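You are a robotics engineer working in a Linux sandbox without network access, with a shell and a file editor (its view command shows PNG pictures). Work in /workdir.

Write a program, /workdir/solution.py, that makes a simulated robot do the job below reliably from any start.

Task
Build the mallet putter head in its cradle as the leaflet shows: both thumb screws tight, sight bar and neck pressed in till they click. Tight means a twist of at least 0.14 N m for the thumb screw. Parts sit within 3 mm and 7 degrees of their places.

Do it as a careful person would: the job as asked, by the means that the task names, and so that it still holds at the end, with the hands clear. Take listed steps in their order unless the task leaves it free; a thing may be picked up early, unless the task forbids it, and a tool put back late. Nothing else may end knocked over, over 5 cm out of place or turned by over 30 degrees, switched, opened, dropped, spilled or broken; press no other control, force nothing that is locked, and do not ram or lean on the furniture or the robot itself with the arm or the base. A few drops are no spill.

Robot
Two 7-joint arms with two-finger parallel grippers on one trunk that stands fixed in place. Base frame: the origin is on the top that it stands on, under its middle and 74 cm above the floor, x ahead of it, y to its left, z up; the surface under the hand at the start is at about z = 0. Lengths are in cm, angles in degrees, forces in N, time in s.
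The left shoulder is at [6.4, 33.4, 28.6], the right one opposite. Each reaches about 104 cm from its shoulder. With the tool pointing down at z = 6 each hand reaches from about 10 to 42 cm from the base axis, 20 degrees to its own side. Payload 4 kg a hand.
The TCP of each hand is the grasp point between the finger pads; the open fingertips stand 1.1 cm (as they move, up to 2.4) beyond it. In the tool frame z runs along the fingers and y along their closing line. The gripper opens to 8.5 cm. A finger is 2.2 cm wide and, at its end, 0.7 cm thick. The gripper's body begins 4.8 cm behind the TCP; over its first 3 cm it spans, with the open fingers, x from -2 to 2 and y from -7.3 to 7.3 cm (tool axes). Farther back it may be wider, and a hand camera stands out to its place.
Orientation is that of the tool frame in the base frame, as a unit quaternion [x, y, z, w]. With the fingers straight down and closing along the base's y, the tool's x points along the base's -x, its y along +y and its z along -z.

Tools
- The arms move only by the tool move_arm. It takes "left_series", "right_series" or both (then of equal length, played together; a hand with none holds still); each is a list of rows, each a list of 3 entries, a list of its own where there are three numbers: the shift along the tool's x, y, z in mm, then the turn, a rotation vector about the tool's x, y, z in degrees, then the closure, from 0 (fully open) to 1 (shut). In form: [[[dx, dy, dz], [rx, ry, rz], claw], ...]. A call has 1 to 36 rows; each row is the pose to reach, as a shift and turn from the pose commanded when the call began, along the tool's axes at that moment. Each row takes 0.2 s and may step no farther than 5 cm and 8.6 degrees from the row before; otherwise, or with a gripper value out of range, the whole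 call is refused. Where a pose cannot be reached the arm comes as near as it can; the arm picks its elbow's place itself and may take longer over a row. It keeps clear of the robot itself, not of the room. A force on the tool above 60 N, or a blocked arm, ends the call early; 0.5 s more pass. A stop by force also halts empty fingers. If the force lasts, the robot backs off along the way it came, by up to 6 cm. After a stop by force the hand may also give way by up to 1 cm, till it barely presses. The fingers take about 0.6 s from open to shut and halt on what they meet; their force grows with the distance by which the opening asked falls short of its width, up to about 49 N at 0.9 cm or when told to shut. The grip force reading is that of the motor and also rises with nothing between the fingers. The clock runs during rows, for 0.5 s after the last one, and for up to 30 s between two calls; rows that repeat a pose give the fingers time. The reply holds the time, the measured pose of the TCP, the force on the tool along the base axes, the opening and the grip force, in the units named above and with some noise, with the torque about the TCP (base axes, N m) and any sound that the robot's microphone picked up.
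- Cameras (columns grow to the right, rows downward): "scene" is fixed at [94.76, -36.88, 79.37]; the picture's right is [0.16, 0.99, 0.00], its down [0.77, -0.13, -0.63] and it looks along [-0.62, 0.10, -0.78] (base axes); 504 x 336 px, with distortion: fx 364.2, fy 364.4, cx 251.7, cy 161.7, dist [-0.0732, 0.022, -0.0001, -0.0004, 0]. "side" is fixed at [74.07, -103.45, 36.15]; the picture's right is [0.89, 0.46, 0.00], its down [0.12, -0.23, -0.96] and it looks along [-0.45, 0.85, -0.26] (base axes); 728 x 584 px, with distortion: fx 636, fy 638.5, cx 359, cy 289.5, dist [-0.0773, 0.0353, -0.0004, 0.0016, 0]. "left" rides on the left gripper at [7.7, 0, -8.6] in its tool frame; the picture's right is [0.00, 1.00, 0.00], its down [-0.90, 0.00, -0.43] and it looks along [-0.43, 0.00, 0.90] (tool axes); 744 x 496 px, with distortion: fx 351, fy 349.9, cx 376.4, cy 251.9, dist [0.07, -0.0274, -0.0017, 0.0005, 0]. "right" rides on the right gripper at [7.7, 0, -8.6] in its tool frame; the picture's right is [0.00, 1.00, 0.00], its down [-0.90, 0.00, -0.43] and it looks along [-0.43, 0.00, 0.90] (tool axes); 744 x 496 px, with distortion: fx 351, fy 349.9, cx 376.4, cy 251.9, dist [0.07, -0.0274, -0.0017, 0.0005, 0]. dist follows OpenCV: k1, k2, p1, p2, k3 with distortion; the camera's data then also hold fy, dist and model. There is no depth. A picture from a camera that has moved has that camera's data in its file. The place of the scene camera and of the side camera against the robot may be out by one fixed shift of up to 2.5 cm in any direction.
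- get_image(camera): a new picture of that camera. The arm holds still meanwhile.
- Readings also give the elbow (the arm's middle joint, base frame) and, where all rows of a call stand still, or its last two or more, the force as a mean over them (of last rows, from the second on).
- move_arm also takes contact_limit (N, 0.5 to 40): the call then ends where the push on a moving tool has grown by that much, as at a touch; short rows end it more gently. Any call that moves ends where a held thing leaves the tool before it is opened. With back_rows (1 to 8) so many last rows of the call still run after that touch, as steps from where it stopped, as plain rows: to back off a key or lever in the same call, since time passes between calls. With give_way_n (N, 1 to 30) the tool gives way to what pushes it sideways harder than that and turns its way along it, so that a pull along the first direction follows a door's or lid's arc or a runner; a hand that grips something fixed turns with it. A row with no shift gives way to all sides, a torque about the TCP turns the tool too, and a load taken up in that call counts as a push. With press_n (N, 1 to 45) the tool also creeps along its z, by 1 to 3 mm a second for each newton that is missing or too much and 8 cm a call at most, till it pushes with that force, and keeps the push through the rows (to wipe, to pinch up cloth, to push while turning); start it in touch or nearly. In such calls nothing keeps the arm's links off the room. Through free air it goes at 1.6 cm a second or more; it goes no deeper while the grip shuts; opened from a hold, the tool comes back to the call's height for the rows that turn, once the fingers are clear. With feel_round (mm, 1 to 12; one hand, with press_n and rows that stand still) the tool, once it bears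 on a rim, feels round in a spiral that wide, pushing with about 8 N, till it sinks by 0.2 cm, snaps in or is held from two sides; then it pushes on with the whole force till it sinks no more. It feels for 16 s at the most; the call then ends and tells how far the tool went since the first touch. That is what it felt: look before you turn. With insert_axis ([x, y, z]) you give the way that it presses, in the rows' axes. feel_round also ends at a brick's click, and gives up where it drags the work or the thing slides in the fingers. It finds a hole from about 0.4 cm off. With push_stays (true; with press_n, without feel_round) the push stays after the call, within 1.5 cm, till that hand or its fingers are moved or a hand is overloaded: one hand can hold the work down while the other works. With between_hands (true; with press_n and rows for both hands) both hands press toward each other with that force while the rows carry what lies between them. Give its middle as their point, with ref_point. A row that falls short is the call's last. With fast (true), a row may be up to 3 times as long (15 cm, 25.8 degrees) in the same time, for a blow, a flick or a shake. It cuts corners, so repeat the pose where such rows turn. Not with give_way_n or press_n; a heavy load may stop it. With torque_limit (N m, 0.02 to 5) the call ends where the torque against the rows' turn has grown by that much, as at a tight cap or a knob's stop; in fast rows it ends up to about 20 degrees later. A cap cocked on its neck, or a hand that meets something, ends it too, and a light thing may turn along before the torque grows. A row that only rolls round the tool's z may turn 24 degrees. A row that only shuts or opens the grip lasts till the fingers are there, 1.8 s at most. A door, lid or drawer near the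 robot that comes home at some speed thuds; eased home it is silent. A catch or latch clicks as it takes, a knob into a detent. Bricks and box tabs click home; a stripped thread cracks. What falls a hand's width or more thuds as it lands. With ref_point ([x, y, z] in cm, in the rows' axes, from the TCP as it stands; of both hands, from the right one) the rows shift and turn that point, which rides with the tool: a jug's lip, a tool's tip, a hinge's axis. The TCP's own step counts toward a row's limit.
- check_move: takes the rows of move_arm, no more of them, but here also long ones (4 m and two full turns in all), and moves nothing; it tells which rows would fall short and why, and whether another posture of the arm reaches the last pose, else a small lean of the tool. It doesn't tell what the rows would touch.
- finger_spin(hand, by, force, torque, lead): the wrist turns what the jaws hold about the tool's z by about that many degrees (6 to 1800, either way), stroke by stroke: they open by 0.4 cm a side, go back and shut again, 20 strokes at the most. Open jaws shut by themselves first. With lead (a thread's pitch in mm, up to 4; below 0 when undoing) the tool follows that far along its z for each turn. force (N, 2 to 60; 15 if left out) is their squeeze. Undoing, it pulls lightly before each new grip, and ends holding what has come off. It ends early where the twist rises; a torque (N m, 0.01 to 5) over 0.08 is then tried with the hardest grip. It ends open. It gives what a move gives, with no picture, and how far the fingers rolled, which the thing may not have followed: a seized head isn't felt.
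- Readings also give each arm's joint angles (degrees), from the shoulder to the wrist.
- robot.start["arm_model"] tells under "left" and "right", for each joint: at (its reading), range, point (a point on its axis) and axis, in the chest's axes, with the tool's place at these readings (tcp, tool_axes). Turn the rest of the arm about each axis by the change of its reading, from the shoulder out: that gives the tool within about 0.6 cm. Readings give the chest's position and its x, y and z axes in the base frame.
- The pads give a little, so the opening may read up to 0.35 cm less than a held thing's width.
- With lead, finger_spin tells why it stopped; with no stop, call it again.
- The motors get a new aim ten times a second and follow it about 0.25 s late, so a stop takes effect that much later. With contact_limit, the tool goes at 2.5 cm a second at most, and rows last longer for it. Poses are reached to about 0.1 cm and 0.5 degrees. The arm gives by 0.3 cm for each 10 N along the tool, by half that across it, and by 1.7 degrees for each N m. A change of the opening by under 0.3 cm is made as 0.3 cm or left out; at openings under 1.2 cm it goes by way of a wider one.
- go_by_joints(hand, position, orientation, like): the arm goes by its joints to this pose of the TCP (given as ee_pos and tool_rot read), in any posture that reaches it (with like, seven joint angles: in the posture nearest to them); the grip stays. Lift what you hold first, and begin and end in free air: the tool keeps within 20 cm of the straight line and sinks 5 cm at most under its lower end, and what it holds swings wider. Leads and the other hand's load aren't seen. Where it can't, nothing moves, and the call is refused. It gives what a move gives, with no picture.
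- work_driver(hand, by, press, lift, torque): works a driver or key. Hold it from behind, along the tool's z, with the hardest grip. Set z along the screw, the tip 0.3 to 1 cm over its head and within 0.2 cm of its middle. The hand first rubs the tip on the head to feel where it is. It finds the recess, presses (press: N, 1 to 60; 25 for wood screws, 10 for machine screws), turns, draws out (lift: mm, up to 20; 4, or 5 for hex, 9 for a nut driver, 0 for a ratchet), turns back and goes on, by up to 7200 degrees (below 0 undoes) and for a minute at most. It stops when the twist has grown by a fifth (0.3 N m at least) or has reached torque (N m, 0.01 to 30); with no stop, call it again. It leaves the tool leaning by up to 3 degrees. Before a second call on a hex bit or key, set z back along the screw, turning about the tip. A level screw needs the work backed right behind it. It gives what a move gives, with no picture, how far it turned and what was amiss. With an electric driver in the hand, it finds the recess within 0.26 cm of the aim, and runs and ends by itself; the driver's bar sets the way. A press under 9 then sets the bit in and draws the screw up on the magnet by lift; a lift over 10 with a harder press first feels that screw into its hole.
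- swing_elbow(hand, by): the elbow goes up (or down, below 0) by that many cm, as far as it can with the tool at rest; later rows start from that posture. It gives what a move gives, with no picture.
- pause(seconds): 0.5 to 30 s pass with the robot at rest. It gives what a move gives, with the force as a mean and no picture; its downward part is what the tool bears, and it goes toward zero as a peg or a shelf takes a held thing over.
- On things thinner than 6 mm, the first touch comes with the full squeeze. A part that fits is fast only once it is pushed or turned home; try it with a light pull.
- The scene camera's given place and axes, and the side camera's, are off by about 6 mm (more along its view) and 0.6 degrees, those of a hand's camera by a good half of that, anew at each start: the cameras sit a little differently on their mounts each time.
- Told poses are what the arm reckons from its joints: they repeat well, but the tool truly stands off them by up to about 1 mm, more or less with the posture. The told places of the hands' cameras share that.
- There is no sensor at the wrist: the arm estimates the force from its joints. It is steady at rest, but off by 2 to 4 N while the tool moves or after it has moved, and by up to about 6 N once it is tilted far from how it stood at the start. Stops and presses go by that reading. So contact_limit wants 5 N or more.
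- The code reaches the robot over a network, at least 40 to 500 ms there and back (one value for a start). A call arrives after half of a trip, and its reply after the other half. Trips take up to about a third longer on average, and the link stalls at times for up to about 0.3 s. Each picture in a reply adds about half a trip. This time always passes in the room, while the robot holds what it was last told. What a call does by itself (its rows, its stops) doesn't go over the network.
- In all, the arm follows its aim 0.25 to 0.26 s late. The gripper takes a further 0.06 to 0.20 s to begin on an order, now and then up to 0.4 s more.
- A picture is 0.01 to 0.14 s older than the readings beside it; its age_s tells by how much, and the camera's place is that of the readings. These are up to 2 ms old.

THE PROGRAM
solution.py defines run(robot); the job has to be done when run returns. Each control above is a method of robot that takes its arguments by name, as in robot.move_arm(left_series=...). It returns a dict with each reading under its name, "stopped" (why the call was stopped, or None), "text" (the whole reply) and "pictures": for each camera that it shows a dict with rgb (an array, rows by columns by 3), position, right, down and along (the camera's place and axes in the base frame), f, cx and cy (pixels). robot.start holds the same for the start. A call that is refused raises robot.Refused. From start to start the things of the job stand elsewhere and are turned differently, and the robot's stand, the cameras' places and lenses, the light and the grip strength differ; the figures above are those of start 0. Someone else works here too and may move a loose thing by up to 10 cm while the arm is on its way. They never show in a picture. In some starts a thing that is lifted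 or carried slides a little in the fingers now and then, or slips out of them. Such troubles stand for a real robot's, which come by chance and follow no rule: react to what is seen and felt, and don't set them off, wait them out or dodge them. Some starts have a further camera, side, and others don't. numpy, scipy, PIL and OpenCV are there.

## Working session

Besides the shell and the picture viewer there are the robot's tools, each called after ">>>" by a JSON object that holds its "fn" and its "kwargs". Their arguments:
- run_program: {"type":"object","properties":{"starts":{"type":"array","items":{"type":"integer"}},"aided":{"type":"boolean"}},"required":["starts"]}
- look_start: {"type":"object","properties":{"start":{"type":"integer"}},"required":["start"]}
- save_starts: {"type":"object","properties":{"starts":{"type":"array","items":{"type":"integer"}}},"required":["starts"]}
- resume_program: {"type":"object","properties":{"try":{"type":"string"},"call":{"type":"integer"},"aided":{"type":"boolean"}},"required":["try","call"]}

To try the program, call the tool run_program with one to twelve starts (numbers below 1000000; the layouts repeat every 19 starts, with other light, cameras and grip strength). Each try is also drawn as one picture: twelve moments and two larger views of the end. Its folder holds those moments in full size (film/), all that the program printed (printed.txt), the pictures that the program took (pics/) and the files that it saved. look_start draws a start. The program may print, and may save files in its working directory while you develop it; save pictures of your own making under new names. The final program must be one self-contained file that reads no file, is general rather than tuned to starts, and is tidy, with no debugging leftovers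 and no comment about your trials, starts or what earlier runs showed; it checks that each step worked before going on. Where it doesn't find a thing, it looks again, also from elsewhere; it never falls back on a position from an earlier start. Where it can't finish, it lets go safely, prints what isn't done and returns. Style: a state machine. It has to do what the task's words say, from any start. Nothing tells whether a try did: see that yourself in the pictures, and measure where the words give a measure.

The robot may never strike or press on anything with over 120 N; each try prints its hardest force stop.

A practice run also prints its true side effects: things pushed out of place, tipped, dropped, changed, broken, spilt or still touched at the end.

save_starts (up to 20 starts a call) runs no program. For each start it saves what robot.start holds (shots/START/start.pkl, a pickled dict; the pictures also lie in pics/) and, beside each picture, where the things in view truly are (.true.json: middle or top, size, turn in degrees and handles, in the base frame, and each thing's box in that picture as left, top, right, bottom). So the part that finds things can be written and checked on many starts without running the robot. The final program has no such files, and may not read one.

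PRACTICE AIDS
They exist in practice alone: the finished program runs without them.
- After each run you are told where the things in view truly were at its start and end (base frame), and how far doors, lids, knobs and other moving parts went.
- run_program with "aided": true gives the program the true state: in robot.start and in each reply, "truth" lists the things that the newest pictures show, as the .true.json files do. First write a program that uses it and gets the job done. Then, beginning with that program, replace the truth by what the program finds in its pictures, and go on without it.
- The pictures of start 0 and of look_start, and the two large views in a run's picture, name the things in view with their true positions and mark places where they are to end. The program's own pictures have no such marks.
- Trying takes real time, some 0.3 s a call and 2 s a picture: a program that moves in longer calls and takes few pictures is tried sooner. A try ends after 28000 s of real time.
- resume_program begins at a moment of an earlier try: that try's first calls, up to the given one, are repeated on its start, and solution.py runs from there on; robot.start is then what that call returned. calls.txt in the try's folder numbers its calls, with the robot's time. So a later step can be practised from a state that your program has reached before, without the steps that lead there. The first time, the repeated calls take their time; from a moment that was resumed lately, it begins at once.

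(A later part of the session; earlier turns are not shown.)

```bash
cd /workdir && cat src/70_job.py dev/hook.py
```

```text
# ------------------------------------------------------------------------------------------------
# The job
# ------------------------------------------------------------------------------------------------

class Step:
    """A step of the leaflet.  place: the part's seat on its base.  rim: the height, on the base,
    from which the part is guided.  proud: how far above its seat the fingers leave it."""

    def __init__(self, name, kind, base, place, rim, proud=0.0):
        self.name, self.kind, self.base, self.place, self.rim, self.proud = name, kind, base, place, rim, proud
        self.tries = 0


def leaflet_steps():
    sides = ("left", "right")
    return ([Step("mallet body into the cradle", BODY, CRADLE, (0, 0, 0.8), 1.6),
             Step("face insert into its slot", INSERT, BODY, (0, -4.67, 0.4), 2.6)]
            + [Step(f"{kind.name} into the {side} {row} pocket", kind, BODY, (*place, 0.4), 1.8)
               for kind, row, places in ((BRASS, "front", FRONT_POCKETS), (RED, "rear", REAR_POCKETS))
               for side, place in zip(sides, places)]
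            + [Step("crown plate on to the body", CROWN, BODY, (0, 0, 1.8), 2.6)]
            + [Step(f"{side} thumb screw in and tight", SCREW, BODY, (*place, 1.5), 2.6, 0.3)
               for side, place in zip(sides, SCREW_HOLES)]
            + [Step("sight bar pressed in", BAR, CROWN, (0, 0.4, 0), 0.8, 0.4),
               Step("neck pressed in", NECK, BODY, (*SOCKET, 0.8), 2.6)])


class Job:
    """The state machine.  Each state is a method that gives the next state, or None at the end."""

    SURVEY_HEIGHT = 31.0
    NEAR, WIDE, FAR = 20.0, 25.0, 38.0
    MOST_TRIES = 14

    def __init__(self, robot):
        self.readings = dict(robot.start)
        self.arms = [Arm(robot, side, self.readings) for side in ("left", "right")]
        self.scene, self.steps = Scene(), leaflet_steps()
        self.arm = self.part = self.transfer = self.view = None
        self.held = self.last_seen = None
        self.banned, self.aside = [], False

    def run(self):
        state = self.survey
        while state:
            state = state()

    # -- helpers ---------------------------------------------------------------------------------

    @property
    def step(self):
        return self.steps[0]

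    def other(self, arm):
        return self.arms[arm is self.arms[0]]

    def seat(self, proud=0.0):
        return self.scene.first(self.step.base).pose @ shift(*self.step.place) @ shift(z=proud)

    def rim(self):
        return self.scene.first(self.step.base).pose[2, 3] + self.step.rim

    def assembly(self):
        return [thing for thing in self.scene.things if thing.seated]

    def look(self, arm):
        view = arm.look(self.other(arm))
        if arm.opening > FULL_OPENING - 0.05 and len(arm.open_views) < 6:
            arm.open_views.append(view)
            calibrate_by_pads(arm.open_views)
        return view

    def travel(self, arm, goal, balls=None, ignore=(), floor=TRAVEL_HEIGHT):
        """Goes through free air to the goal; tells whether it got there."""
        balls = hand_balls(round(max(arm.opening, arm.asked), 1)) if balls is None else balls
        router = Router(self.scene, arm, self.other(arm).balls())
        way = router.route(arm.joints, arm.tool, goal, balls, ignore, floor)
        if way is None:
            return False
        arm.parked = False
        if arm.move(way[0]):
            return False
        distance, angle = difference(arm.tool, goal)
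        return distance < 1.0 and angle < 3

    def choose_parking(self, arm):
        """A pose out of the other arm's way that the room allows."""
        outward = 1 if arm.side == "left" else -1
        for azimuth in (35, 15, 0, -12, -25):
            pose = arm.chain.from_polar((28, outward * azimuth, self.SURVEY_HEIGHT, 0, 0, 0))
            way = Router(self.scene, arm, self.other(arm).balls()).route(
                arm.joints, arm.tool, pose, hand_balls(FULL_OPENING))
            if way and self.scene.gap(carried(pose, hand_balls(FULL_OPENING)))[0] > 1:
                arm.parking, arm.parked_balls = pose, arm.balls(way[1])
                return
        arm.parking, arm.parked_balls = arm.tool, arm.balls()

    def park(self, arm):
        if not arm.parked:
            self.travel(arm, arm.parking, floor=12)
            arm.raise_elbow()
            arm.parked, arm.parked_balls = True, arm.balls()

    def look_at(self, point, distance, arm=None, like=None):
        """Takes a picture of the point with that arm, or with the one that does it more easily."""
        choices = [(cost + 0.5 * each.parked + 3 * (arm not in (None, each)), each, tool) for each in self.arms
                   for cost, tool in viewpoints(self.scene, each, point, distance, each.tool if like is None else like)]
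        for _, arm, tool in sorted(choices, key=lambda choice: choice[0]):
            router = Router(self.scene, arm, self.other(arm).parked_balls)
            if router.route(arm.joints, arm.tool, tool, hand_balls(FULL_OPENING), (), TRAVEL_HEIGHT):
                self.park(self.other(arm))
                arm.asked = FULL_OPENING
                if self.travel(arm, tool):
                    arm.raise_elbow()
                    self.arm, self.view = arm, self.look(arm)
                    return self.view
        return None

    def take_in(self, view, point):
        """Brings the scene round a point up to date."""
        review_things(self.scene, view, point)
        find_things(self.scene, [view])

    def anchor(self, view):
        """Measures the cradle with all that is in it, as this hand sees it from here."""
        group = self.assembly()
        others = [thing for thing in self.scene.around(group[0], 0.0) if not thing.seated]
        return fit_edges(group, [view], (0.3, 0.3, 0.15, 0.05, 0.05, 1.0),
                         reaches_for(0.3, view.scale(group[0].centre)), others)

    def widest_opening(self, tool, width):
        """How far the jaws can open round a part at this pose, and on the way to and from it."""
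        poses = [tool] + line(tool, hover_of(tool), 1.0)
        for slack in (2.0, 1.6, 1.3, 1.0):
            if self.scene.gap(carried(poses, hand_balls(round(width + slack, 1)))).min() > 0.08:
                return width + slack
        return width + LEAST_SLACK

    def back_off(self):
        self.arm.move(line(self.arm.tool, hover_of(self.arm.tool), 1.5))

    def setback(self, why):
        """Counts a failed try, and starts on the part afresh."""
        print(f"{self.step.name}: {why}")
        self.step.tries += 1
        return self.locate if self.step.tries < self.MOST_TRIES else self.give_up

    # -- states ----------------------------------------------------------------------------------

    def survey(self):
        """Looks over the table with both hands, and calibrates their cameras."""
        for arm in self.arms:
            arm.open_views.append(arm.view(arm.robot.start["pictures"][arm.side], self.other(arm)))
        views = [arm.open_views[0] for arm in self.arms]
        for arm in self.arms:
            arm.move([raised(arm.tool, max(self.SURVEY_HEIGHT - arm.tool[2, 3], 0.1))])
        for azimuth in (25, 45, 0):
            for arm, inward in zip(self.arms, (-1, 1)):
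                pose = arm.chain.from_polar((31, inward * azimuth, self.SURVEY_HEIGHT, 0, 0, 0))
                self.travel(arm, pose, floor=self.SURVEY_HEIGHT - 3)
                views.append(self.look(arm))
            find_things(self.scene, views)
            if self.scene.first(CRADLE):
                self.scene.first(CRADLE).seated = True
                for arm in self.arms:
                    self.choose_parking(arm)
                return self.choose
        return self.give_up

    def choose(self):
        """Takes the next part that the leaflet asks for, or first what lies in its way."""
        if not self.steps:
            return self.finish
        loose = [thing for thing in self.scene.things if thing.kind.pinches and not thing.seated]
        parts = [thing for thing in loose if thing.kind is self.step.kind]
        if not parts:
            return self.search
        self.part, self.aside = max(parts, key=lambda thing: (thing is self.part, thing.score)), False
        ghosts = [Thing(self.step.kind, self.seat(lift)) for lift in (0.2, 1.5, 3.0)]
        for thing in loose:
            if thing is not self.part and any(thing.overlaps(ghost, 0.35) for ghost in ghosts):
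                self.part, self.aside = thing, True
        return self.locate

    def search(self):
        """Looks for a missing part: where it was last seen, then all over the table."""
        cradle = self.scene.first(CRADLE)
        spots = [apply(cradle.pose, (x, y, 0)) for x in (0, 22, -22, 42, -42) for y in (3, -20)]
        start = cradle.centre if self.last_seen is None else self.last_seen
        spots.sort(key=lambda spot: np.linalg.norm(spot - start))
        sights = [(start, self.WIDE + 3)] + [(spot, self.FAR) for spot in spots]
        for point, distance in sights + [(spot, self.WIDE) for spot in spots]:
            view = self.look_at(point, distance)
            if view:
                self.take_in(view, point)
                if any(not thing.seated for thing in self.scene.all(self.step.kind)):
                    return self.choose
        return self.give_up

    def locate(self):
        """Has a close look at the part and at what lies round it."""
        if self.part not in self.scene.things:
            return self.choose
        self.last_seen = self.part.centre
        draft = self.draft()
        distance = self.WIDE if self.part.kind in CARRIERS else self.NEAR
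        view = self.look_at(self.last_seen, distance, draft and draft.arm, draft and draft.pick)
        if view is None:
            return self.setback("no place from which to see the part")
        self.take_in(view, self.last_seen)
        if self.part not in self.scene.things:
            self.setback(f"the {self.part.kind.name} is not where it was seen")
            return self.choose if self.step.tries < self.MOST_TRIES else self.give_up
        return self.plan

    def draft(self, ignore=()):
        self.planner = Planner(self.scene, self.arms, self.part, ignore)
        seat = None if self.aside else self.seat(self.step.proud)
        self.chain = self.planner.plan(seat, self.rim(), self.banned)
        return next(iter(self.chain), None)

    def plan(self):
        """Finds a grip and a way for the part; if its neighbours allow none, one of them goes first."""
        self.transfer = self.draft()
        if self.transfer:
            return self.approach
        for neighbour in sorted(self.scene.around(self.part, 6.0), key=lambda thing: thing.kind.solid.radius):
            if neighbour.kind.pinches and not neighbour.seated and self.draft([neighbour]):
                self.part, self.aside = neighbour, True
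                return self.setback(f"the {neighbour.kind.name} is in the way")
        self.banned = []
        return self.setback(f"no grip found for the {self.part.kind.name}")

    def approach(self):
        """Goes to just over the part, and measures it once more from there."""
        transfer, part, arm = self.transfer, self.part, self.transfer.arm
        self.park(self.other(arm))
        self.arm, arm.asked = arm, self.widest_opening(transfer.pick, transfer.grip.width)
        if not self.travel(arm, hover_of(transfer.pick)):
            self.banned.append((arm, transfer.pick))
            return self.setback("the hand did not get to the part")
        view = self.look(arm)
        views = [view] + [self.view] * (part.spread is LOOSE)
        fresh = Search(self.scene, part.kind, views, part).measure(part.pose, part.spread, 0.3)
        distance, angle = part.kind.mismatch(fresh.pose, part.pose)
        if fresh.score < LIKELY or distance > 0.5 or angle > 12:
            return self.setback(f"the {part.kind.name} does not lie as it did")
        transfer.pick = part.kind.alike(fresh.pose, part.pose) @ inverse(part.pose) @ transfer.pick
        part.adopt(fresh)
        return self.pick

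    def pick(self):
        """Lowers the open jaws round the part, shuts them and lifts it."""
        transfer, arm = self.transfer, self.arm
        hover = hover_of(transfer.pick)
        near = between(transfer.pick, hover, 0.35)
        arm.move([near])
        arm.move(line(near, transfer.pick, 0.4), contact_limit=10)
        if difference(arm.tool, transfer.pick)[0] > 0.25:
            self.banned.append((arm, transfer.pick))
            self.back_off()
            return self.setback("the fingers met something on their way down")
        arm.settle(transfer.pick, 0.03)
        opening = arm.asked
        arm.set_opening(0.0)
        if not self.holding():
            arm.set_opening(opening)
            self.back_off()
            return self.setback(f"the jaws shut at {arm.opening:.2f} cm, not on the {self.part.kind.name}")
        self.held, self.part.held = inverse(transfer.grip.pose), True
        arm.move(line(arm.tool, raised(arm.tool, 3.0), 0.75))
        return self.carry

    def holding(self):
        width = self.transfer.grip.width
        return max(width - 0.5, 0.1) < self.arm.opening < width + 0.3

    def lost(self):
        """The part has left the fingers: it is sought where it fell."""
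        self.part.held, self.last_seen = False, self.arm.tool[:3, 3] * (1, 1, 0)
        self.scene.things.remove(self.part)
        self.arm.set_opening(self.transfer.grip.width + 1.5)
        self.back_off()
        view = self.look_at(self.last_seen, self.WIDE + 3)
        if view:
            self.take_in(view, self.last_seen)
        return self.setback(f"the {self.part.kind.name} slipped out of the fingers")

    def carry(self):
        transfer = self.transfer
        arrived = self.holding() and self.travel(self.arm, transfer.above_goal(), transfer.balls(), [self.part])
        if not self.holding():
            return self.lost
        if not arrived:
            print(f"{self.step.name}: no way with the {self.part.kind.name}; it goes back")
            self.step.tries += 1
            self.banned.append((self.arm, transfer.pick))
            return self.put_back
        return self.align

    def put_back(self):
        transfer = self.transfer
        transfer.place, transfer.to_seat, transfer.goal = transfer.pick, False, transfer.pick @ self.held
        transfer.rim = apply(transfer.goal, self.part.kind.solid.corners)[:, 2].min()
        if self.travel(self.arm, transfer.above_goal(), transfer.balls(), [self.part]):
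            return self.set_down
        return self.give_up if self.holding() else self.lost

    def align(self):
        """Measures, in one picture, how the part sits in the fingers and where it is to go."""
        transfer, part = self.transfer, self.part
        view = self.look(self.arm)
        part.adopt(measure_in_hand(part.kind, self.held, view))
        self.held = inverse(view.tool) @ part.pose
        if transfer.to_seat:
            self.anchor(view)
            transfer.goal = part.kind.alike(self.seat(self.step.proud), transfer.goal)
            transfer.rim = self.rim()
        if part.kind.round:
            transfer.goal = part.kind.alike(transfer.goal, part.pose)
        transfer.place = transfer.goal @ inverse(self.held)
        return self.set_down

    def set_down(self):
        """Lowers the part to its goal, feeling for the way in if it lands on the rim."""
        transfer, arm, part = self.transfer, self.arm, self.part
        depth = transfer.rim - apply(transfer.goal, part.kind.solid.corners)[:, 2].min()
        above = raised(transfer.place, depth + 0.35)
        arm.move(line(arm.tool, above, 1.0))
        arm.settle(above)
        arm.move(line(above, raised(transfer.place, -0.05), 0.2), contact_limit=8)
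        if depth > 0.3 and arm.tool[2, 3] - transfer.place[2, 3] > 0.2:
            down = (-arm.tool[2, :3]).tolist()
            arm.move([arm.tool] * 3, press_n=40 if part.kind is NECK else 12, feel_round=3, insert_axis=down)
        if not self.holding():
            return self.lost
        part.pose, part.spread, part.held = arm.tool @ self.held, FIRM, False
        if transfer.to_seat and part.kind is SCREW and lean_of(arm.tool) < 5:
            self.tighten()
        arm.set_opening(self.widest_opening(arm.tool, transfer.grip.width))
        self.back_off()
        part.pose = transfer.goal
        if not transfer.to_seat:
            self.banned = []
            part.scale = 0.0
            self.step.tries += 1
            return self.choose if self.step.tries < self.MOST_TRIES else self.give_up
        return self.fasten

    def tighten(self):
        reply = self.arm.call("finger_spin", hand=self.arm.side, by=1800, force=20, torque=0.2, lead=1)
        self.part.tight = True
        return reply

    def fasten(self):
        arm, part = self.arm, self.part
        if part.kind is SCREW and not getattr(part, "tight", False):
            tool = self.upright(self.seat(0.3) @ shift(z=1.3 + tip_reach(2.0)))
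            arm.asked = 3.6
            self.travel(arm, hover_of(tool), floor=0)
            self.look(arm)
            arm.move(line(arm.tool, tool, 1.0))
            arm.settle(tool)
            self.tighten()
            self.back_off()
        if part.kind is BAR:
            arm.set_opening(0.0)
            tool = swung(pose_of(arm.tool[:3, :3], apply(self.seat(0.4), (0, 0, 1.2 + tip_reach(0.0)))), 2, -UP)
            arm.move(line(arm.tool, tool, 1.5))
            arm.move([arm.tool] * 12, press_n=45)
            self.back_off()
        return self.check

    def upright(self, pose):
        tools = np.array([pose @ turn(z=yaw) @ DOWN for yaw in range(0, 360, 15)])
        return min(tools, key=lambda tool: abs(self.arm.chain.to_polar(tool)[5]))

    def check(self):
        """Looks whether the part sits in its seat."""
        part = self.part
        part.pose = self.seat()
        view = self.look_at(self.scene.first(CRADLE).centre, self.WIDE - 2, self.arm)
        if view is None:
            return self.give_up
        self.anchor(view)
        seat = part.pose = self.seat()
        part.edges = fit_edges([part], [view], (0.1, 0.1, 0.1, 1, 1, 2), reaches_for(0.2, view.scale(part.centre)),
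                               self.assembly())
        part.pose = part.kind.alike(part.pose, seat)
        if part.kind in CARRIERS:
            part.pose = flat(*part.pose[:2, 3], seat[2, 3], yaw_of(part.pose))
        else:
            part.pose = seat
        part.seated = True
        print("done:", self.steps.pop(0).name)
        self.banned, self.last_seen = [], None
        return self.choose

    def finish(self):
        for arm in self.arms:
            self.park(arm)
        print("The putter head is built.")

    def give_up(self):
        print("Not done: " + "; ".join(step.name for step in self.steps) + ".")


def run(robot):
    Job(robot).run()


# ---- dev hook: logs every call ----
import pickle as _pk, time as _tm, traceback as _tb, os as _os
_T = []
def _P(p): return '[%.2f %.2f %.2f|y%.1f t%.1f]' % (*p[:3, 3], yaw_of(p), tilt_of(p))
def _D(a, b):
    d = inverse(a) @ b; return '(%+.2f %+.2f %+.2f|%+.1f %+.1f %+.1f)' % (*d[:3, 3], *rotation_vector(d[:3, :3]))
def _note(*a): _T.append(' '.join(str(x) for x in a))
class Spy:
    def __init__(s, robot):
        s._r = robot; s.start = robot.start; s.Refused = robot.Refused; s.log = []; s.t0 = _tm.time(); s.wall = 0.
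    def __getattr__(s, name):
        def f(**kw):
            t = _tm.time(); r = getattr(s._r, name)(**kw); s.wall += _tm.time() - t
            e = dict(r)
            if e.get('pictures'): e['pictures'] = {k: {**p, 'rgb': p.get('png') or cv2.imencode('.png', np.asarray(p['rgb']))[1].tobytes()} for k, p in e['pictures'].items()}
            s.log.append((name, kw, e)); h = 'left' if 'left_series' in kw or 'left' in (kw.get('hand'), kw.get('camera')) else 'right'
            extra = [l for l in r.get('text', '').split('\n') if l and not l.startswith(('left', 'right', 'time', 'chest'))]
            opts = {k: v for k, v in kw.items() if 'series' not in k and k != 'insert_axis'}
            if name == 'get_image': _note('   #%d pic' % len(s.log))
            elif name != 'check_move' and (opts or extra or r.get('stopped')):
                _note('   #%d' % len(s.log), name, opts, 'z%.2f' % r[h + '_ee_pos'][2], 'F', r[h + '_force'], 'o', r[h + '_opening'], 'STOP' if r.get('stopped') else '', ' '.join(extra)[:420])
            return r
        return f
    def dump(s):
        st = dict(s.start); st['pictures'] = {k: {**p, 'rgb': cv2.imencode('.png', np.asarray(p['rgb']))[1].tobytes()} for k, p in st['pictures'].items()}
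        if not _os.environ.get('REPLAY'): _pk.dump([('start', {}, st)] + s.log, open('log.pk', 'wb')); open('trace.txt', 'w').write('\n'.join(_T) + '\n')
        print('calls', len(s.log), 'real %.0f s, of which robot %.0f s' % (_tm.time() - s.t0, s.wall))
_fit = fit_edges; _FITS = []
def fit_edges(things, views, spread, reaches, others=(), axes=np.eye(3), lens=None):
    before = things[0].pose if things else None
    r = _fit(things, views, spread, reaches, others, axes, lens)
    import sys; who = sys._getframe(1).f_code.co_name
    if things and who != 'fit' and (who != 'measure' or sys._getframe(2).f_code.co_name == 'approach'):
        A = pose_of(axes, things[0].centre) @ shift(0, 0, 0); B = before @ inverse(things[0].pose) @ A
        _note('   fit', who, things[0].kind.name, '%.2f' % r, _D(B, A))
        if _os.environ.get('REPLAY'): _FITS.append((who, views[0], [(t.kind, t.pose.copy()) for t in things]))
    return r
def _jobrun(job):
    state = job.survey; _print = print
    globals()['print'] = lambda *a: (_note('>>', *a), str(a[0]).startswith('done') or _print(*a))
    try:
        while state:
            name = state.__name__; t = _tm.time(); _note(name.upper(), 't=%.0f' % job.readings['time']); state = state()
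            if name == 'survey' or name == 'locate':
                for th in job.scene.things if name == 'survey' else [job.part]: _note('   ', th.kind.name, _P(th.pose), '%.2f/%.2f s%.0f' % (th.edges, th.colour, th.scale), 'LOOSE' if th.spread is LOOSE else '')
            if name == 'plan' and job.transfer:
                tr = job.transfer; _note('    %s w%.1f seat=%s cost %.1f pick' % (tr.arm.side, tr.grip.width, tr.to_seat, job.planner.cost), tr.arm.chain.to_polar(tr.pick).round(), 'place', tr.arm.chain.to_polar(tr.place).round(), _P(tr.goal))
            if name == 'align': _note('    place z %.2f' % job.transfer.place[2, 3], 'held %.2f' % job.part.edges, _D(np.eye(4), shift(z=-2) @ job.held @ job.transfer.grip.pose @ shift(z=2)))
            if _STOP and _STOP(job, name): break
    finally: globals()['print'] = _print
_STOP = None
Job.run = _jobrun
_run = run
def run(robot):
    spy = Spy(robot)
    try: _run(spy)
    except Exception: print(_tb.format_exc()[-900:])
    finally: spy.dump()
```

```bash
cd /workdir && cat dev/dv.py dev/p2.py dev/p3.py dev/d1.py dev/snap.py dev/slide.py dev/ov.py dev/rp.py; ls runs
```

```text
"""dev helpers: exec the src files into this namespace"""
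import glob, pickle, sys, os, json, time
for _f in sorted(glob.glob('/workdir/src/*.py')): exec(compile(open(_f).read(),_f,'exec'))
np.set_printoptions(linewidth=200,suppress=True,precision=3)
def loadview(f,lens,opening=8.5):
    d=pickle.load(open(f,'rb')); v=View(list(d['pictures'].values())[0],lens,opening); v.name=f.split('/')[-1][:-4]; return v
def overlay(v,items,centre=None,half=None,zoom=2,reach=3,marks=True,text=''):
    im=cv2.resize(v.rgb,None,fx=zoom,fy=zoom,interpolation=cv2.INTER_CUBIC)
    Z=lambda p:tuple(int(round(a)) for a in (np.array(p)+.5)*zoom-.5)
    for solid,pose in items:
        pts,px,n=v.model_edges(solid,pose)
        if len(pts)<2: continue
        off,s=v.find_edges(px,n,reach)
        for p,o,t in zip(px,off,edge_trust(s)):
            cv2.circle(im,Z(p),1,((0,255,0) if abs(o)<.7 else (255,255,0) if abs(o)<1.4 else (255,0,0)) if t>.3 and marks else (255,0,255),-1)
    if centre is not None:
        c=Z(v.project(np.array(centre,float))); h=[int(a*zoom) for a in np.broadcast_to(half,2)]
        im=cv2.copyMakeBorder(im,h[1],h[1],h[0],h[0],cv2.BORDER_CONSTANT)
        c=np.clip(c,0,[v.rgb.shape[1]*zoom,v.rgb.shape[0]*zoom]).astype(int)
        im=im[c[1]:c[1]+2*h[1],c[0]:c[0]+2*h[0]].copy()
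    cv2.putText(im,getattr(v,'name','')+' '+text,(2,12),0,.42,(255,255,0))
    return im
def save(f,ims,cols):
    h=max(i.shape[0] for i in ims); w=max(i.shape[1] for i in ims)
    W=np.zeros((h*((len(ims)+cols-1)//cols),w*cols,3),np.uint8)
    for k,i in enumerate(ims): W[(k//cols)*h:(k//cols)*h+i.shape[0],(k%cols)*w:(k%cols)*w+i.shape[1]]=i
    cv2.imwrite(f,W[...,::-1])
def P(pose): return '[%.3f %.3f %.3f | yaw %.2f tilt %.2f]'%(*pose[:3,3],yaw_of(pose),tilt_of(pose))
def L(lens): return np.r_[lens.error[:3,3],rotation_vector(lens.error[:3,:3])]
def fit_shape(make,par,free,groups,rounds=(4,3,2,2),sig=0.15):
    """groups: list of dict(pose,views,spread,lens(bool)). joint fit of shape params, poses, lenses"""
    par=dict(par); par0=dict(par)
    for reach in rounds:
        solid=make(**par); S0,cr=solid.edges(); dS=[]
        for k in free:
            for e in (2e-4,-2e-4):
                S1,_=make(**{**par,k:par[k]+e}).edges()
                if S1.shape==S0.shape and np.abs(S1-S0)[:,0].max()<.01: break
            else: print('param',k,'changes sampling'); S1=S0
            dS.append((S1[:,0]-S0[:,0])/e)
        dS=np.array(dS); from scipy.spatial import cKDTree; tree=cKDTree(S0[:,0])
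        n=len(free); N=n+12*len(groups); H=np.zeros((N,N)); b=np.zeros(N); allg=[]
        for gi,g in enumerate(groups):
            pose=g['pose']; centre=apply(pose,solid.centre)
            for v in g['views']:
                pts,px,nr=v.model_edges(solid,pose,g.get('others',()))
                if len(pts)<4: continue
                off,st=v.find_edges(px,nr,reach); idx=tree.query(pts)[1]
                world=apply(pose,pts); cam=v.pose; local=apply(inverse(cam),world)
                sl=nr*v.focal/local[:,2:]; sl=np.c_[sl,-(sl*local[:,:2]).sum(1)/local[:,2]]; push=sl@cam[:3,:3].T
                J=np.zeros((len(pts),N))
                if n: J[:,:n]=np.einsum('kij,ij->ik',dS[:,idx]@pose[:3,:3].T,push)
                J[:,n+12*gi:n+12*gi+12]=np.c_[push,np.radians(cross(world-centre,push)),-sl,-np.radians(cross(local,sl))]
                w=edge_trust(st)/(1+(off/(.35*reach))**2)**2
                H+=J.T@(J*w[:,None]); b+=J.T@(w*off); allg.append(off[edge_trust(st)>.5])
        st=np.r_[[1/sig**2]*n,np.concatenate([1/np.r_[g['spread'],([.4]*3+[.5]*3 if g.get('lens') else [1e-6]*6)]**2 for g in groups])]
        b[:n]-=st[:n]*np.array([par[k]-par0[k] for k in free])
        for gi,g in enumerate(groups):
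            i=n+12*gi
            if g.get('lens'): b[i+6:i+12]-=st[i+6:i+12]*L(g['views'][0].lens)
            if 'z' in g: b[i+2]-=st[i+2]*(g['pose'][2,3]-g['z'])
        step=np.linalg.solve(H+np.diag(st),b)
        for k,s in zip(free,step): par[k]+=s
        for gi,g in enumerate(groups):
            s=step[n+12*gi:n+12*gi+12]; c=apply(g['pose'],solid.centre)
            g['pose']=shift(*c+s[:3])@turn(*s[3:6])@shift(*-c)@g['pose']
            l=g['views'][0].lens; l.error=l.error@shift(*s[6:9])@turn(*s[9:])
    sd=np.sqrt(np.diag(np.linalg.inv(H+np.diag(st))))
    print('median |gap| %.2f'%np.median(np.abs(np.concatenate(allg))),{k:'%.3f(%.3f)'%(par[k],s) for k,s in zip(free,sd)})
    return par,make(**par)
def loadlog(run):
    f=glob.glob(f'/workdir/runs/{run}*/log.pk')[0]; log=pickle.load(open(f,'rb'))
    for n,k,r in log:
        for p in (r.get('pictures') or {}).values(): p['rgb']=cv2.imdecode(np.frombuffer(p['rgb'],np.uint8),-1)
    return log
class Fake:
    """kinematics-only robot"""
    class Refused(Exception): pass
    def __init__(s,start):
        s.start=start; s.ch={h:Chain(start,h) for h in('left','right')}; s.r={k:v for k,v in start.items() if k not in('pictures',)}; s.n=0
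    def put(s,h,q):
        T=s.ch[h].forward(q)[0]; s.r[h+'_joint angles']=list(q); s.r[h+'_ee_pos']=list(T[:3,3]); s.r[h+'_tool_rot']=list(Rotation.from_matrix(T[:3,:3]).as_quat())
    def move_arm(s,left_series=None,right_series=None,**kw):
        s.n+=1; s.r['stopped']=None; s.r['text']=''
        for h,rows in(('left',left_series),('right',right_series)):
            if not rows: continue
            assert len(rows)<=36
            T=pose_of(Rotation.from_quat(s.r[h+'_tool_rot']).as_matrix(),s.r[h+'_ee_pos']); ps=[T@shift(*np.array(r[0])/10)@turn(*r[1]) for r in rows]
            for a,b in zip([T]+ps,ps):
                d,an=difference(a,b); assert d<=5 and an<=8.6,(d,an)
            rng=s.ch[h].range; s.ch[h].range=rng+[-2.4,2.4]
            tr=s.ch[h].follow(np.array(s.r[h+'_joint angles']),ps); s.ch[h].range=rng
            if tr is None: s.r['stopped']='blocked'; print('FAKE: blocked'); continue
            s.put(h,tr[-1]); s.r[h+'_ee_pos']=list(ps[-1][:3,3]); s.r[h+'_tool_rot']=list(Rotation.from_matrix(ps[-1][:3,:3]).as_quat())
            s.r[h+'_opening']=8.5*(1-rows[-1][2]); s.r['time']+=.2*len(rows)+.8
        return dict(s.r)
    def check_move(s,**kw): return {'text':'every row is in reach'}
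    def swing_elbow(s,hand,by):
        ch=s.ch[hand]; q=np.array(s.r[hand+'_joint angles']); T=ch.forward(q)[0]
        for k in range(300):
            t,p,a=ch.forward(q); J=np.c_[cross(a,t[:3,3]-p),30*a].T; n=np.linalg.svd(J)[2][-1]
            dz=cross(a[:3],p[3]-p[:3])[:,2]@n[:3]
            if abs(dz)<.15: break
            tr=ch.follow(q+np.sign(dz*by)*n*1.5,[T])
            if tr is None or (np.abs(tr[0][[0,2,4,6]])>169).any(): break
            q=tr[0]; s.r['time']+=.04
        s.r[hand+'_joint angles']=list(q); s.r[hand+'_elbow']=list(ch.forward(q)[1][3]); return dict(s.r)
    def get_image(s,camera):
        T=pose_of(Rotation.from_quat(s.r[camera+'_tool_rot']).as_matrix(),s.r[camera+'_ee_pos'])@MOUNT; s.r['time']+=.3
        return {'pictures':{camera:{**s.start['pictures'][camera],'position':T[:3,3],'right':T[:3,0],'down':T[:3,1],'along':T[:3,2]}}}
def start_of(s): return pickle.load(open(f'/workdir/shots/{s}/start.pkl','rb'))
def replay_views(run,lenses=None):
    """all hand views of a logged run, with readings and blinds as the program would have them"""
    log=loadlog(run); st=log[0][2]
    class Rb: start=st
    R=dict(st); arms={s:Arm(Rb,s,R) for s in('left','right')}; vs=[]
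    for i,(n,k,r) in enumerate(log):
        R.update(r)
        for c,p in (r.get('pictures') or {}).items():
            if c in arms:
                v=arms[c].view(p,arms['left' if c=='right' else 'right']); v.name=f'{run[4:]} {c[0]}{len(vs)} call{i}'; v.side=c; v.call=i; v.truth=r.get('truth'); vs.append(v)
    return vs
def show(v,things,zoom=1,centre=None,half=None,text=''):
    im=overlay(v,[(t.kind.solid,t.pose) for t in things],centre,half,zoom,text=text); return im
KINDS={k.name:k for k in list(STOCK)+[LEAFLET]}
def snaps(run):
    """call -> (view, scene before, scene after, info) rebuilt with the present sources"""
    log=pickle.load(open(glob.glob(f'/workdir/runs/{run}*/log.pk')[0],'rb')); S=pickle.load(open(f'/workdir/tmp/snap_{run}.pk','rb'))
    def get(i):
        s=S[i]; p=dict(log[i][2]['pictures'][s['side']]); p['rgb']=cv2.imdecode(np.frombuffer(p['rgb'],np.uint8),-1)
        lens=Lens(); lens.mount,lens.error=s['mount'],s['error']; v=View(p,lens,s['reading'],s['opening'],s['blinds']); v.name=f'{run[4:]} #{i}'; v.truth=log[i][2].get('truth')
        def scene(ts):
            sc=Scene(); sc.table=np.unpackbits(s['table'])[:sc.table.size].reshape(sc.table.shape)>0
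            for d in ts:
                t=Thing(KINDS[d['kind']],d['pose'].copy()); t.seated,t.held,t.edges,t.colour,t.scale=d['seated'],d['held'],d['edges'],d['colour'],d['scale']; t.spread=LOOSE if d['loose'] else FIRM; sc.things.append(t)
            return sc
        return v,scene(s['before']),scene(s['after'])
    return S,get
"""planner test: scene from a survey log, Fake arms, no vision"""
import sys; sys.path.insert(0,'/workdir/dev')
from dv import *
import dv
def test(run):
    log=loadlog(run); vs=replay_views(run)
    for side in('left','right'): calibrate_by_pads([v for v in vs[:4] if v.side==side])
    f=Fake(log[0][2]); job=Job(f); job.look=lambda arm:True
    sc=job.scene
    for arm in job.arms: arm.move([raised(arm.tool,max(31-arm.tool[2,3],.1))])
    for arm,i in zip(job.arms,(-1,1)): assert job.travel(arm,arm.chain.from_polar((31,i*25,31,0,0,0)),floor=28)
    find_things(sc,vs[:4]); sc.first(CRADLE).seated=True
    for arm in job.arms: job.choose_parking(arm)
    out=['park %s'%[round(a.chain.to_polar(a.parking)[1]) for a in job.arms]]; t0=time.time()
    n=0
    while job.steps and n<22:
        n+=1
        if job.choose()==job.search: out.append('(no %s)'%job.steps.pop(0).kind.name); continue
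        d=job.draft(); job.look_at(job.part.centre,20,d and d.arm,d and d.pick) or out.append('NOLOOK')
        t=time.time(); st=job.plan()
        if st!=job.approach:
            if job.aside: st=job.plan()
            if st!=job.approach: out.append('FAIL '+job.part.kind.name+P(job.part.pose)); job.steps.pop(0); continue
        tr=job.transfer; arm=job.arm=tr.arm; job.park(job.other(arm)); arm.asked=job.widest_opening(tr.pick,tr.grip.width)
        ok=job.travel(arm,hover_of(tr.pick)); arm.move([tr.pick]); arm.move([raised(tr.pick,3)]); arm.asked=tr.grip.width
        ok2=job.travel(arm,tr.above_goal(),tr.balls(),[job.part]); arm.move([tr.place]); arm.move([hover_of(tr.place)])
        job.part.pose=job.seat() if tr.to_seat else tr.goal
        out.append('%s%s:%s%s %d/%d c%.1f%s%s'%('*' if job.aside else '',job.part.kind.name.split()[-1][:5] if 'weight' not in job.part.kind.name else job.part.kind.name[:3],arm.side[0].upper(),'' if tr.to_seat else '>(%.0f,%.0f,t%.0f)'%(*tr.goal[:2,3],tilt_of(tr.goal)),lean_of(tr.pick),lean_of(tr.place),job.planner.cost,' %.0fs'%(time.time()-t) if time.time()-t>4 else '','' if ok and ok2 else ' NOTRAVEL'))
        if tr.to_seat: job.part.seated=True; job.steps.pop(0); job.look_at(sc.first(CRADLE).centre,23,arm) or out.append('NOCHECK')
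    print(run,'sim %.0f cpu %.0f'%(f.r['time'],time.time()-t0),' | '.join(out),flush=True)
for r in sys.argv[1:]: test(r if '_' in r else f'008_start{r}')
"""why no plan: python3 dev/p3.py start kindword [index]"""
import sys; sys.path.insert(0,'/workdir/dev')
from dv import *
def setup(run):
    log=loadlog(run); vs=replay_views(run)
    for side in('left','right'): calibrate_by_pads([v for v in vs[:4] if v.side==side])
    f=Fake(log[0][2]); job=Job(f); job.look=lambda arm:True; sc=job.scene
    for arm in job.arms: arm.move([raised(arm.tool,max(31-arm.tool[2,3],.1))])
    for arm,i in zip(job.arms,(-1,1)): assert job.travel(arm,arm.chain.from_polar((31,i*25,31,0,0,0)),floor=28)
    find_things(sc,vs[:4]); sc.first(CRADLE).seated=True
    for arm in job.arms: job.choose_parking(arm)
    return job
if __name__=='__main__':
  for spec in sys.argv[1:]:
    st,word=spec.split(':'); job=setup('008_start'+st); sc=job.scene; C=sc.first(CRADLE).pose
    for t in [t for t in sc.things if word in t.kind.name]:
        pl=Planner(sc,job.arms,t); s=pl.stand(t.pose); fin=np.isfinite(s.costs)
        print(spec,P(t.pose),'%.2f'%t.score,'cradle frame',apply(inverse(C),t.centre).round(1),'holds',fin.sum((1,2)),'leans',sorted(set(lean_of(s.tools)[fin.any(0)].round().astype(int).tolist())),
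          'alone',np.isfinite(Planner(sc,job.arms,t,[o for o in sc.things if o.kind is not LEAFLET]).stand(t.pose).costs).sum((1,2)),'near',[(o.kind.name[:6],round(float(np.linalg.norm(o.centre-t.centre)),1)) for o in sc.around(t,2)])
        print('   reach',[sum(pl.reach(a,s.tools[i,g],pl.grips[g].width) is not None for i,g in list(zip(*np.nonzero(fin[a])))[:40]) for a in (0,1)])
import sys; sys.path.insert(0,'/workdir/dev')
from dv import *
from tab import things,sh
ims=[]
for s in map(int,sys.argv[1:]):
    vs=replay_views(f'008_start{s}'); t=time.time()
    for side in('left','right'): calibrate_by_pads([v for v in vs if v.side==side])
    t1=time.time(); sc=Scene(); use=vs[:4]; find_things(sc,use); T=things(s%19); out=[]
    for th in sc.things:
        c=[u for u in T if u['name']==th.kind.name]; n=sh.get(th.kind.name,'Cr')
        if not c: out.append('%s %.2f/%.2f'%(n,th.edges,th.colour)); continue
        u=min(c,key=lambda u:np.linalg.norm(th.centre-u['centre'])); d=np.linalg.norm(th.centre-u['centre'])
        out.append('%s%s %.2f/%.2f d%.1f t%d/%d'%('!!' if d>.7 or abs(tilt_of(th.pose)-u['tilt'])>8 else '',n,th.edges,th.colour,d,tilt_of(th.pose),u['tilt']))
    print(s,'cal %.0fs find %.0fs'%(t1-t,time.time()-t1),'MISSING',[k.name for k in sc.missing()],' | '.join(out),flush=True)
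    ims.append(show(vs[3],sc.things,1.25))
save('tmp/a%s.png'%sys.argv[1],ims,2)
"""python3 dev/snap.py RUN: replays and stores every view with the scene as known at the next robot call (tmp/snap_RUN.pk, plain data)"""
import sys; sys.path.insert(0,'/workdir/dev')
from rp import *
def plain(t,G): return dict(kind=t.kind.name,pose=t.pose.copy(),seated=t.seated,held=t.held,edges=t.edges,colour=t.colour,scale=t.scale,loose=t.spread is G['LOOSE'])
for run in sys.argv[1:]:
    G={}; d=glob.glob(f'/workdir/runs/{run}*/')[0]; exec(compile(open(d+'solution.py').read(),d+'solution.py','exec'),G); G['print']=lambda *a:None
    log=loadlog(run); out={}
    class R2(Replay):
        def __getattr__(s,name):
            f=Replay.__getattr__(s,name)
            def g(**kw):
                if s.i in out and 'after' not in out[s.i]: out[s.i]['after']=[plain(t,G) for t in job.scene.things]; out[s.i]['error']=out[s.i].pop('lens').error.copy()
                return f(**kw)
            return g
    rb=R2(log,10**6); job=G['Job'](G['Spy'](rb)); look=G['Arm'].look
    def spylook(s,other):
        v=look(s,other); f=sys._getframe(1); names=[]
        while f: names.append(f.f_code.co_name); f=f.f_back
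        out[rb.i]=dict(side=s.side,state=names[names.index('_jobrun')-1],step=job.steps[0].name if job.steps else '',lens=v.lens,mount=v.lens.mount,reading=v.reading,opening=v.opening,blinds=v.blinds,
            before=[plain(t,G) for t in job.scene.things],part=job.scene.things.index(job.part) if job.part in job.scene.things else None,held=job.held,table=np.packbits(job.scene.table))
        return v
    G['Arm'].look=spylook
    try: job.run()
    except End: pass
    pickle.dump({k:v for k,v in out.items() if 'after' in v},open(f'/workdir/tmp/snap_{run}.pk','wb')); print(run,len(out),'views; replayed to',rb.i,'of',len(log))
"""true in-hand pose over time (aided runs): prints only holds in which it changed"""
import sys,pickle,glob,numpy as np
from scipy.spatial.transform import Rotation as R
for run in sys.argv[1:]:
    log=pickle.load(open(glob.glob(f'/workdir/runs/{run}*/log.pk')[0],'rb')); cur={}; st=dict(log[0][2]); nh=0
    def flush(h):
        global nh
        a=cur.pop(h,None)
        if a and len(a)>2:
            nh+=1; d=np.array([x[2] for x in a])-a[0][2]
            if np.abs(d[:,:3]).max()>.22 or np.abs(d[:,3]).max()>2.6: print(run,a[0][1],' '.join('#%d(%.1f %.1f %.1f|%.0f)'%(x[0],*e) for x,e,p in zip(a,d,np.r_[d[:1]+9,d[:-1]]) if np.abs((e-p)/[.15,.15,.15,1.5]).max()>1),'last #%d'%a[-1][0])
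    for i,(n,k,r) in enumerate(log):
        st.update(r)
        if n=='get_image': continue
        for h in('left','right'):
            if st[h+'_finger_force']>15 and st[h+'_opening']>.2:
                p=np.array(st[h+'_ee_pos']); M=R.from_quat(st[h+'_tool_rot']).as_matrix()
                ts=[t for t in st.get('truth',[]) if 'centre' in t and (h not in cur or t['name']==cur[h][0][1])]
                if not ts: continue
                t=min(ts,key=lambda t:np.linalg.norm(t['centre']-p-2*M[:,2])); lean=np.degrees(np.arccos(-M[2,2]))
                if np.linalg.norm(t['centre']-p)<8: cur.setdefault(h,[]).append((i,t['name'],np.r_[M.T@(t['centre']-p),abs(t['tilt']-lean) if lean<12 else 0]))
            else: flush(h)
    print(run,'holds',nh)
"""python3 dev/ov.py RUN call[,call..] [zoom half]: replays and draws the scene's models over those pictures, as known when the next picture/move is made"""
import sys; sys.path.insert(0,'/workdir/dev')
from rp import *
def overlay(G,v,items,centre=None,half=None,zoom=2,reach=3,text='',others=()):
    im=cv2.resize(v.rgb,None,fx=zoom,fy=zoom,interpolation=cv2.INTER_CUBIC)
    Z=lambda p:tuple(int(round(a)) for a in (np.array(p)+.5)*zoom-.5)
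    for t in items:
        pts,px,n=v.model_edges(t.kind.solid,t.pose,[o for o in items if o is not t and o.kind.name!='leaflet'])
        if len(pts)<2: continue
        off,s=v.find_edges(px,n,reach)
        for p,o,w in zip(px,off,G['edge_trust'](s)):
            cv2.circle(im,Z(p),1,((0,255,0) if abs(o)<.7 else (255,255,0) if abs(o)<1.4 else (255,0,0)) if w>.3 else (255,0,255),-1)
    if centre is not None:
        c=Z(v.project(np.array(centre,float))); h=[int(a*zoom) for a in np.broadcast_to(half,2)]
        im=cv2.copyMakeBorder(im,h[1],h[1],h[0],h[0],cv2.BORDER_CONSTANT)
        c=np.clip(c,0,[v.rgb.shape[1]*zoom,v.rgb.shape[0]*zoom]).astype(int)
        im=im[c[1]:c[1]+2*h[1],c[0]:c[0]+2*h[0]].copy()
    cv2.putText(im,text,(2,12),0,.42,(255,255,0))
    return im
def save(f,ims,cols):
    h=max(i.shape[0] for i in ims); w=max(i.shape[1] for i in ims)
    W=np.zeros((h*((len(ims)+cols-1)//cols),w*cols,3),np.uint8)
    for k,i in enumerate(ims): W[(k//cols)*h:(k//cols)*h+i.shape[0],(k%cols)*w:(k%cols)*w+i.shape[1]]=i
    cv2.imwrite(f,W[...,::-1])
def snapshots(run,calls):
    """for each picture call: (view, copy of things at the next robot call, part centre)"""
    import copy
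    G={}; d=glob.glob(f'/workdir/runs/{run}*/')[0]; exec(compile(open(d+'solution.py').read(),d+'solution.py','exec'),G)
    G['print']=lambda *a:None
    rb=Replay(loadlog(run),max(calls)); job=G['Job'](G['Spy'](rb)); out={}; views={}
    look=G['Arm'].look
    def spylook(s,other):
        v=look(s,other); views[rb.i]=v; return v
    G['Arm'].look=spylook
    ga=Replay.__getattr__
    class R2(Replay):
        def __getattr__(s,name):
            f=ga(s,name)
            def g(**kw):
                if s.i in calls and s.i in views and s.i not in out:
                    v=copy.copy(views[s.i]); v.lens=copy.copy(v.lens)
                    out[s.i]=(v,[copy.copy(t) for t in job.scene.things],job.part.centre if job.part else None)
                return f(**kw)
            return g
    rb.__class__=R2
    try: job.run()
    except End: pass
    return G,job,out
if __name__=='__main__':
    run=sys.argv[1]; calls=[int(c) for c in sys.argv[2].split(',')]; zoom=float(sys.argv[3]) if len(sys.argv)>3 else 1; half=[int(a) for a in sys.argv[4].split(',')] if len(sys.argv)>4 else None
    G,job,out=snapshots(run,calls); ims=[]
    for c in calls:
        v,things,centre=out[c]; things=[t for t in things if t.kind.name!='leaflet']
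        ims.append(overlay(G,v,things,centre if half else None,half,zoom,text=f'{run} #{c}'))
        if len(sys.argv)>5: ims.append(overlay(G,v,[],centre if half else None,half,zoom))
    save('/workdir/tmp/ov.png',ims,min(len(ims),max(1,int(1500//ims[0].shape[1]))))
"""replay a logged run offline: python3 dev/rp.py RUN CALL -> job object at that call (import use)"""
import sys,os; os.environ['REPLAY']='1'; sys.path.insert(0,'/workdir/dev')
import pickle,glob,cv2,numpy as np
class End(Exception): pass
def loadlog(run):
    f=glob.glob(f'/workdir/runs/{run}*/log.pk')[0]; log=pickle.load(open(f,'rb'))
    for n,k,r in log:
        for p in (r.get('pictures') or {}).values(): p['rgb']=cv2.imdecode(np.frombuffer(p['rgb'],np.uint8),-1)
    return log
class Replay:
    class Refused(Exception): pass
    def __init__(s,log,upto): s.log=log; s.start=log[0][2]; s.i=0; s.upto=upto
    def __getattr__(s,name):
        def f(**kw):
            s.i+=1
            if s.i>s.upto or s.i>=len(s.log): raise End()
            n,k,r=s.log[s.i]
            if n!=name: print('DIVERGED at',s.i,n,name); raise End()
            return r
        return f
def replay(run,upto,src=None):
    G={}; d=glob.glob(f'/workdir/runs/{run}*/')[0]
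    src=src or (d+'solution.py' if os.path.exists(d+'solution.py') else '/workdir/solution.py')
    exec(compile(open(src).read(),src,'exec'),G)
    job=G['Job'](G['Spy'](Replay(loadlog(run),upto)))
    try: job.run()
    except End: pass
    return G,job
002_start5
003_start2
005_start1
006_start5
006_start6
007_start5
007_start6
008_start19
008_start20
008_start21
008_start22
008_start23
008_start24
008_start26
008_start27
008_start30
008_start31
009_start23
009_start30
010_start22
010_start23
010_start30
```

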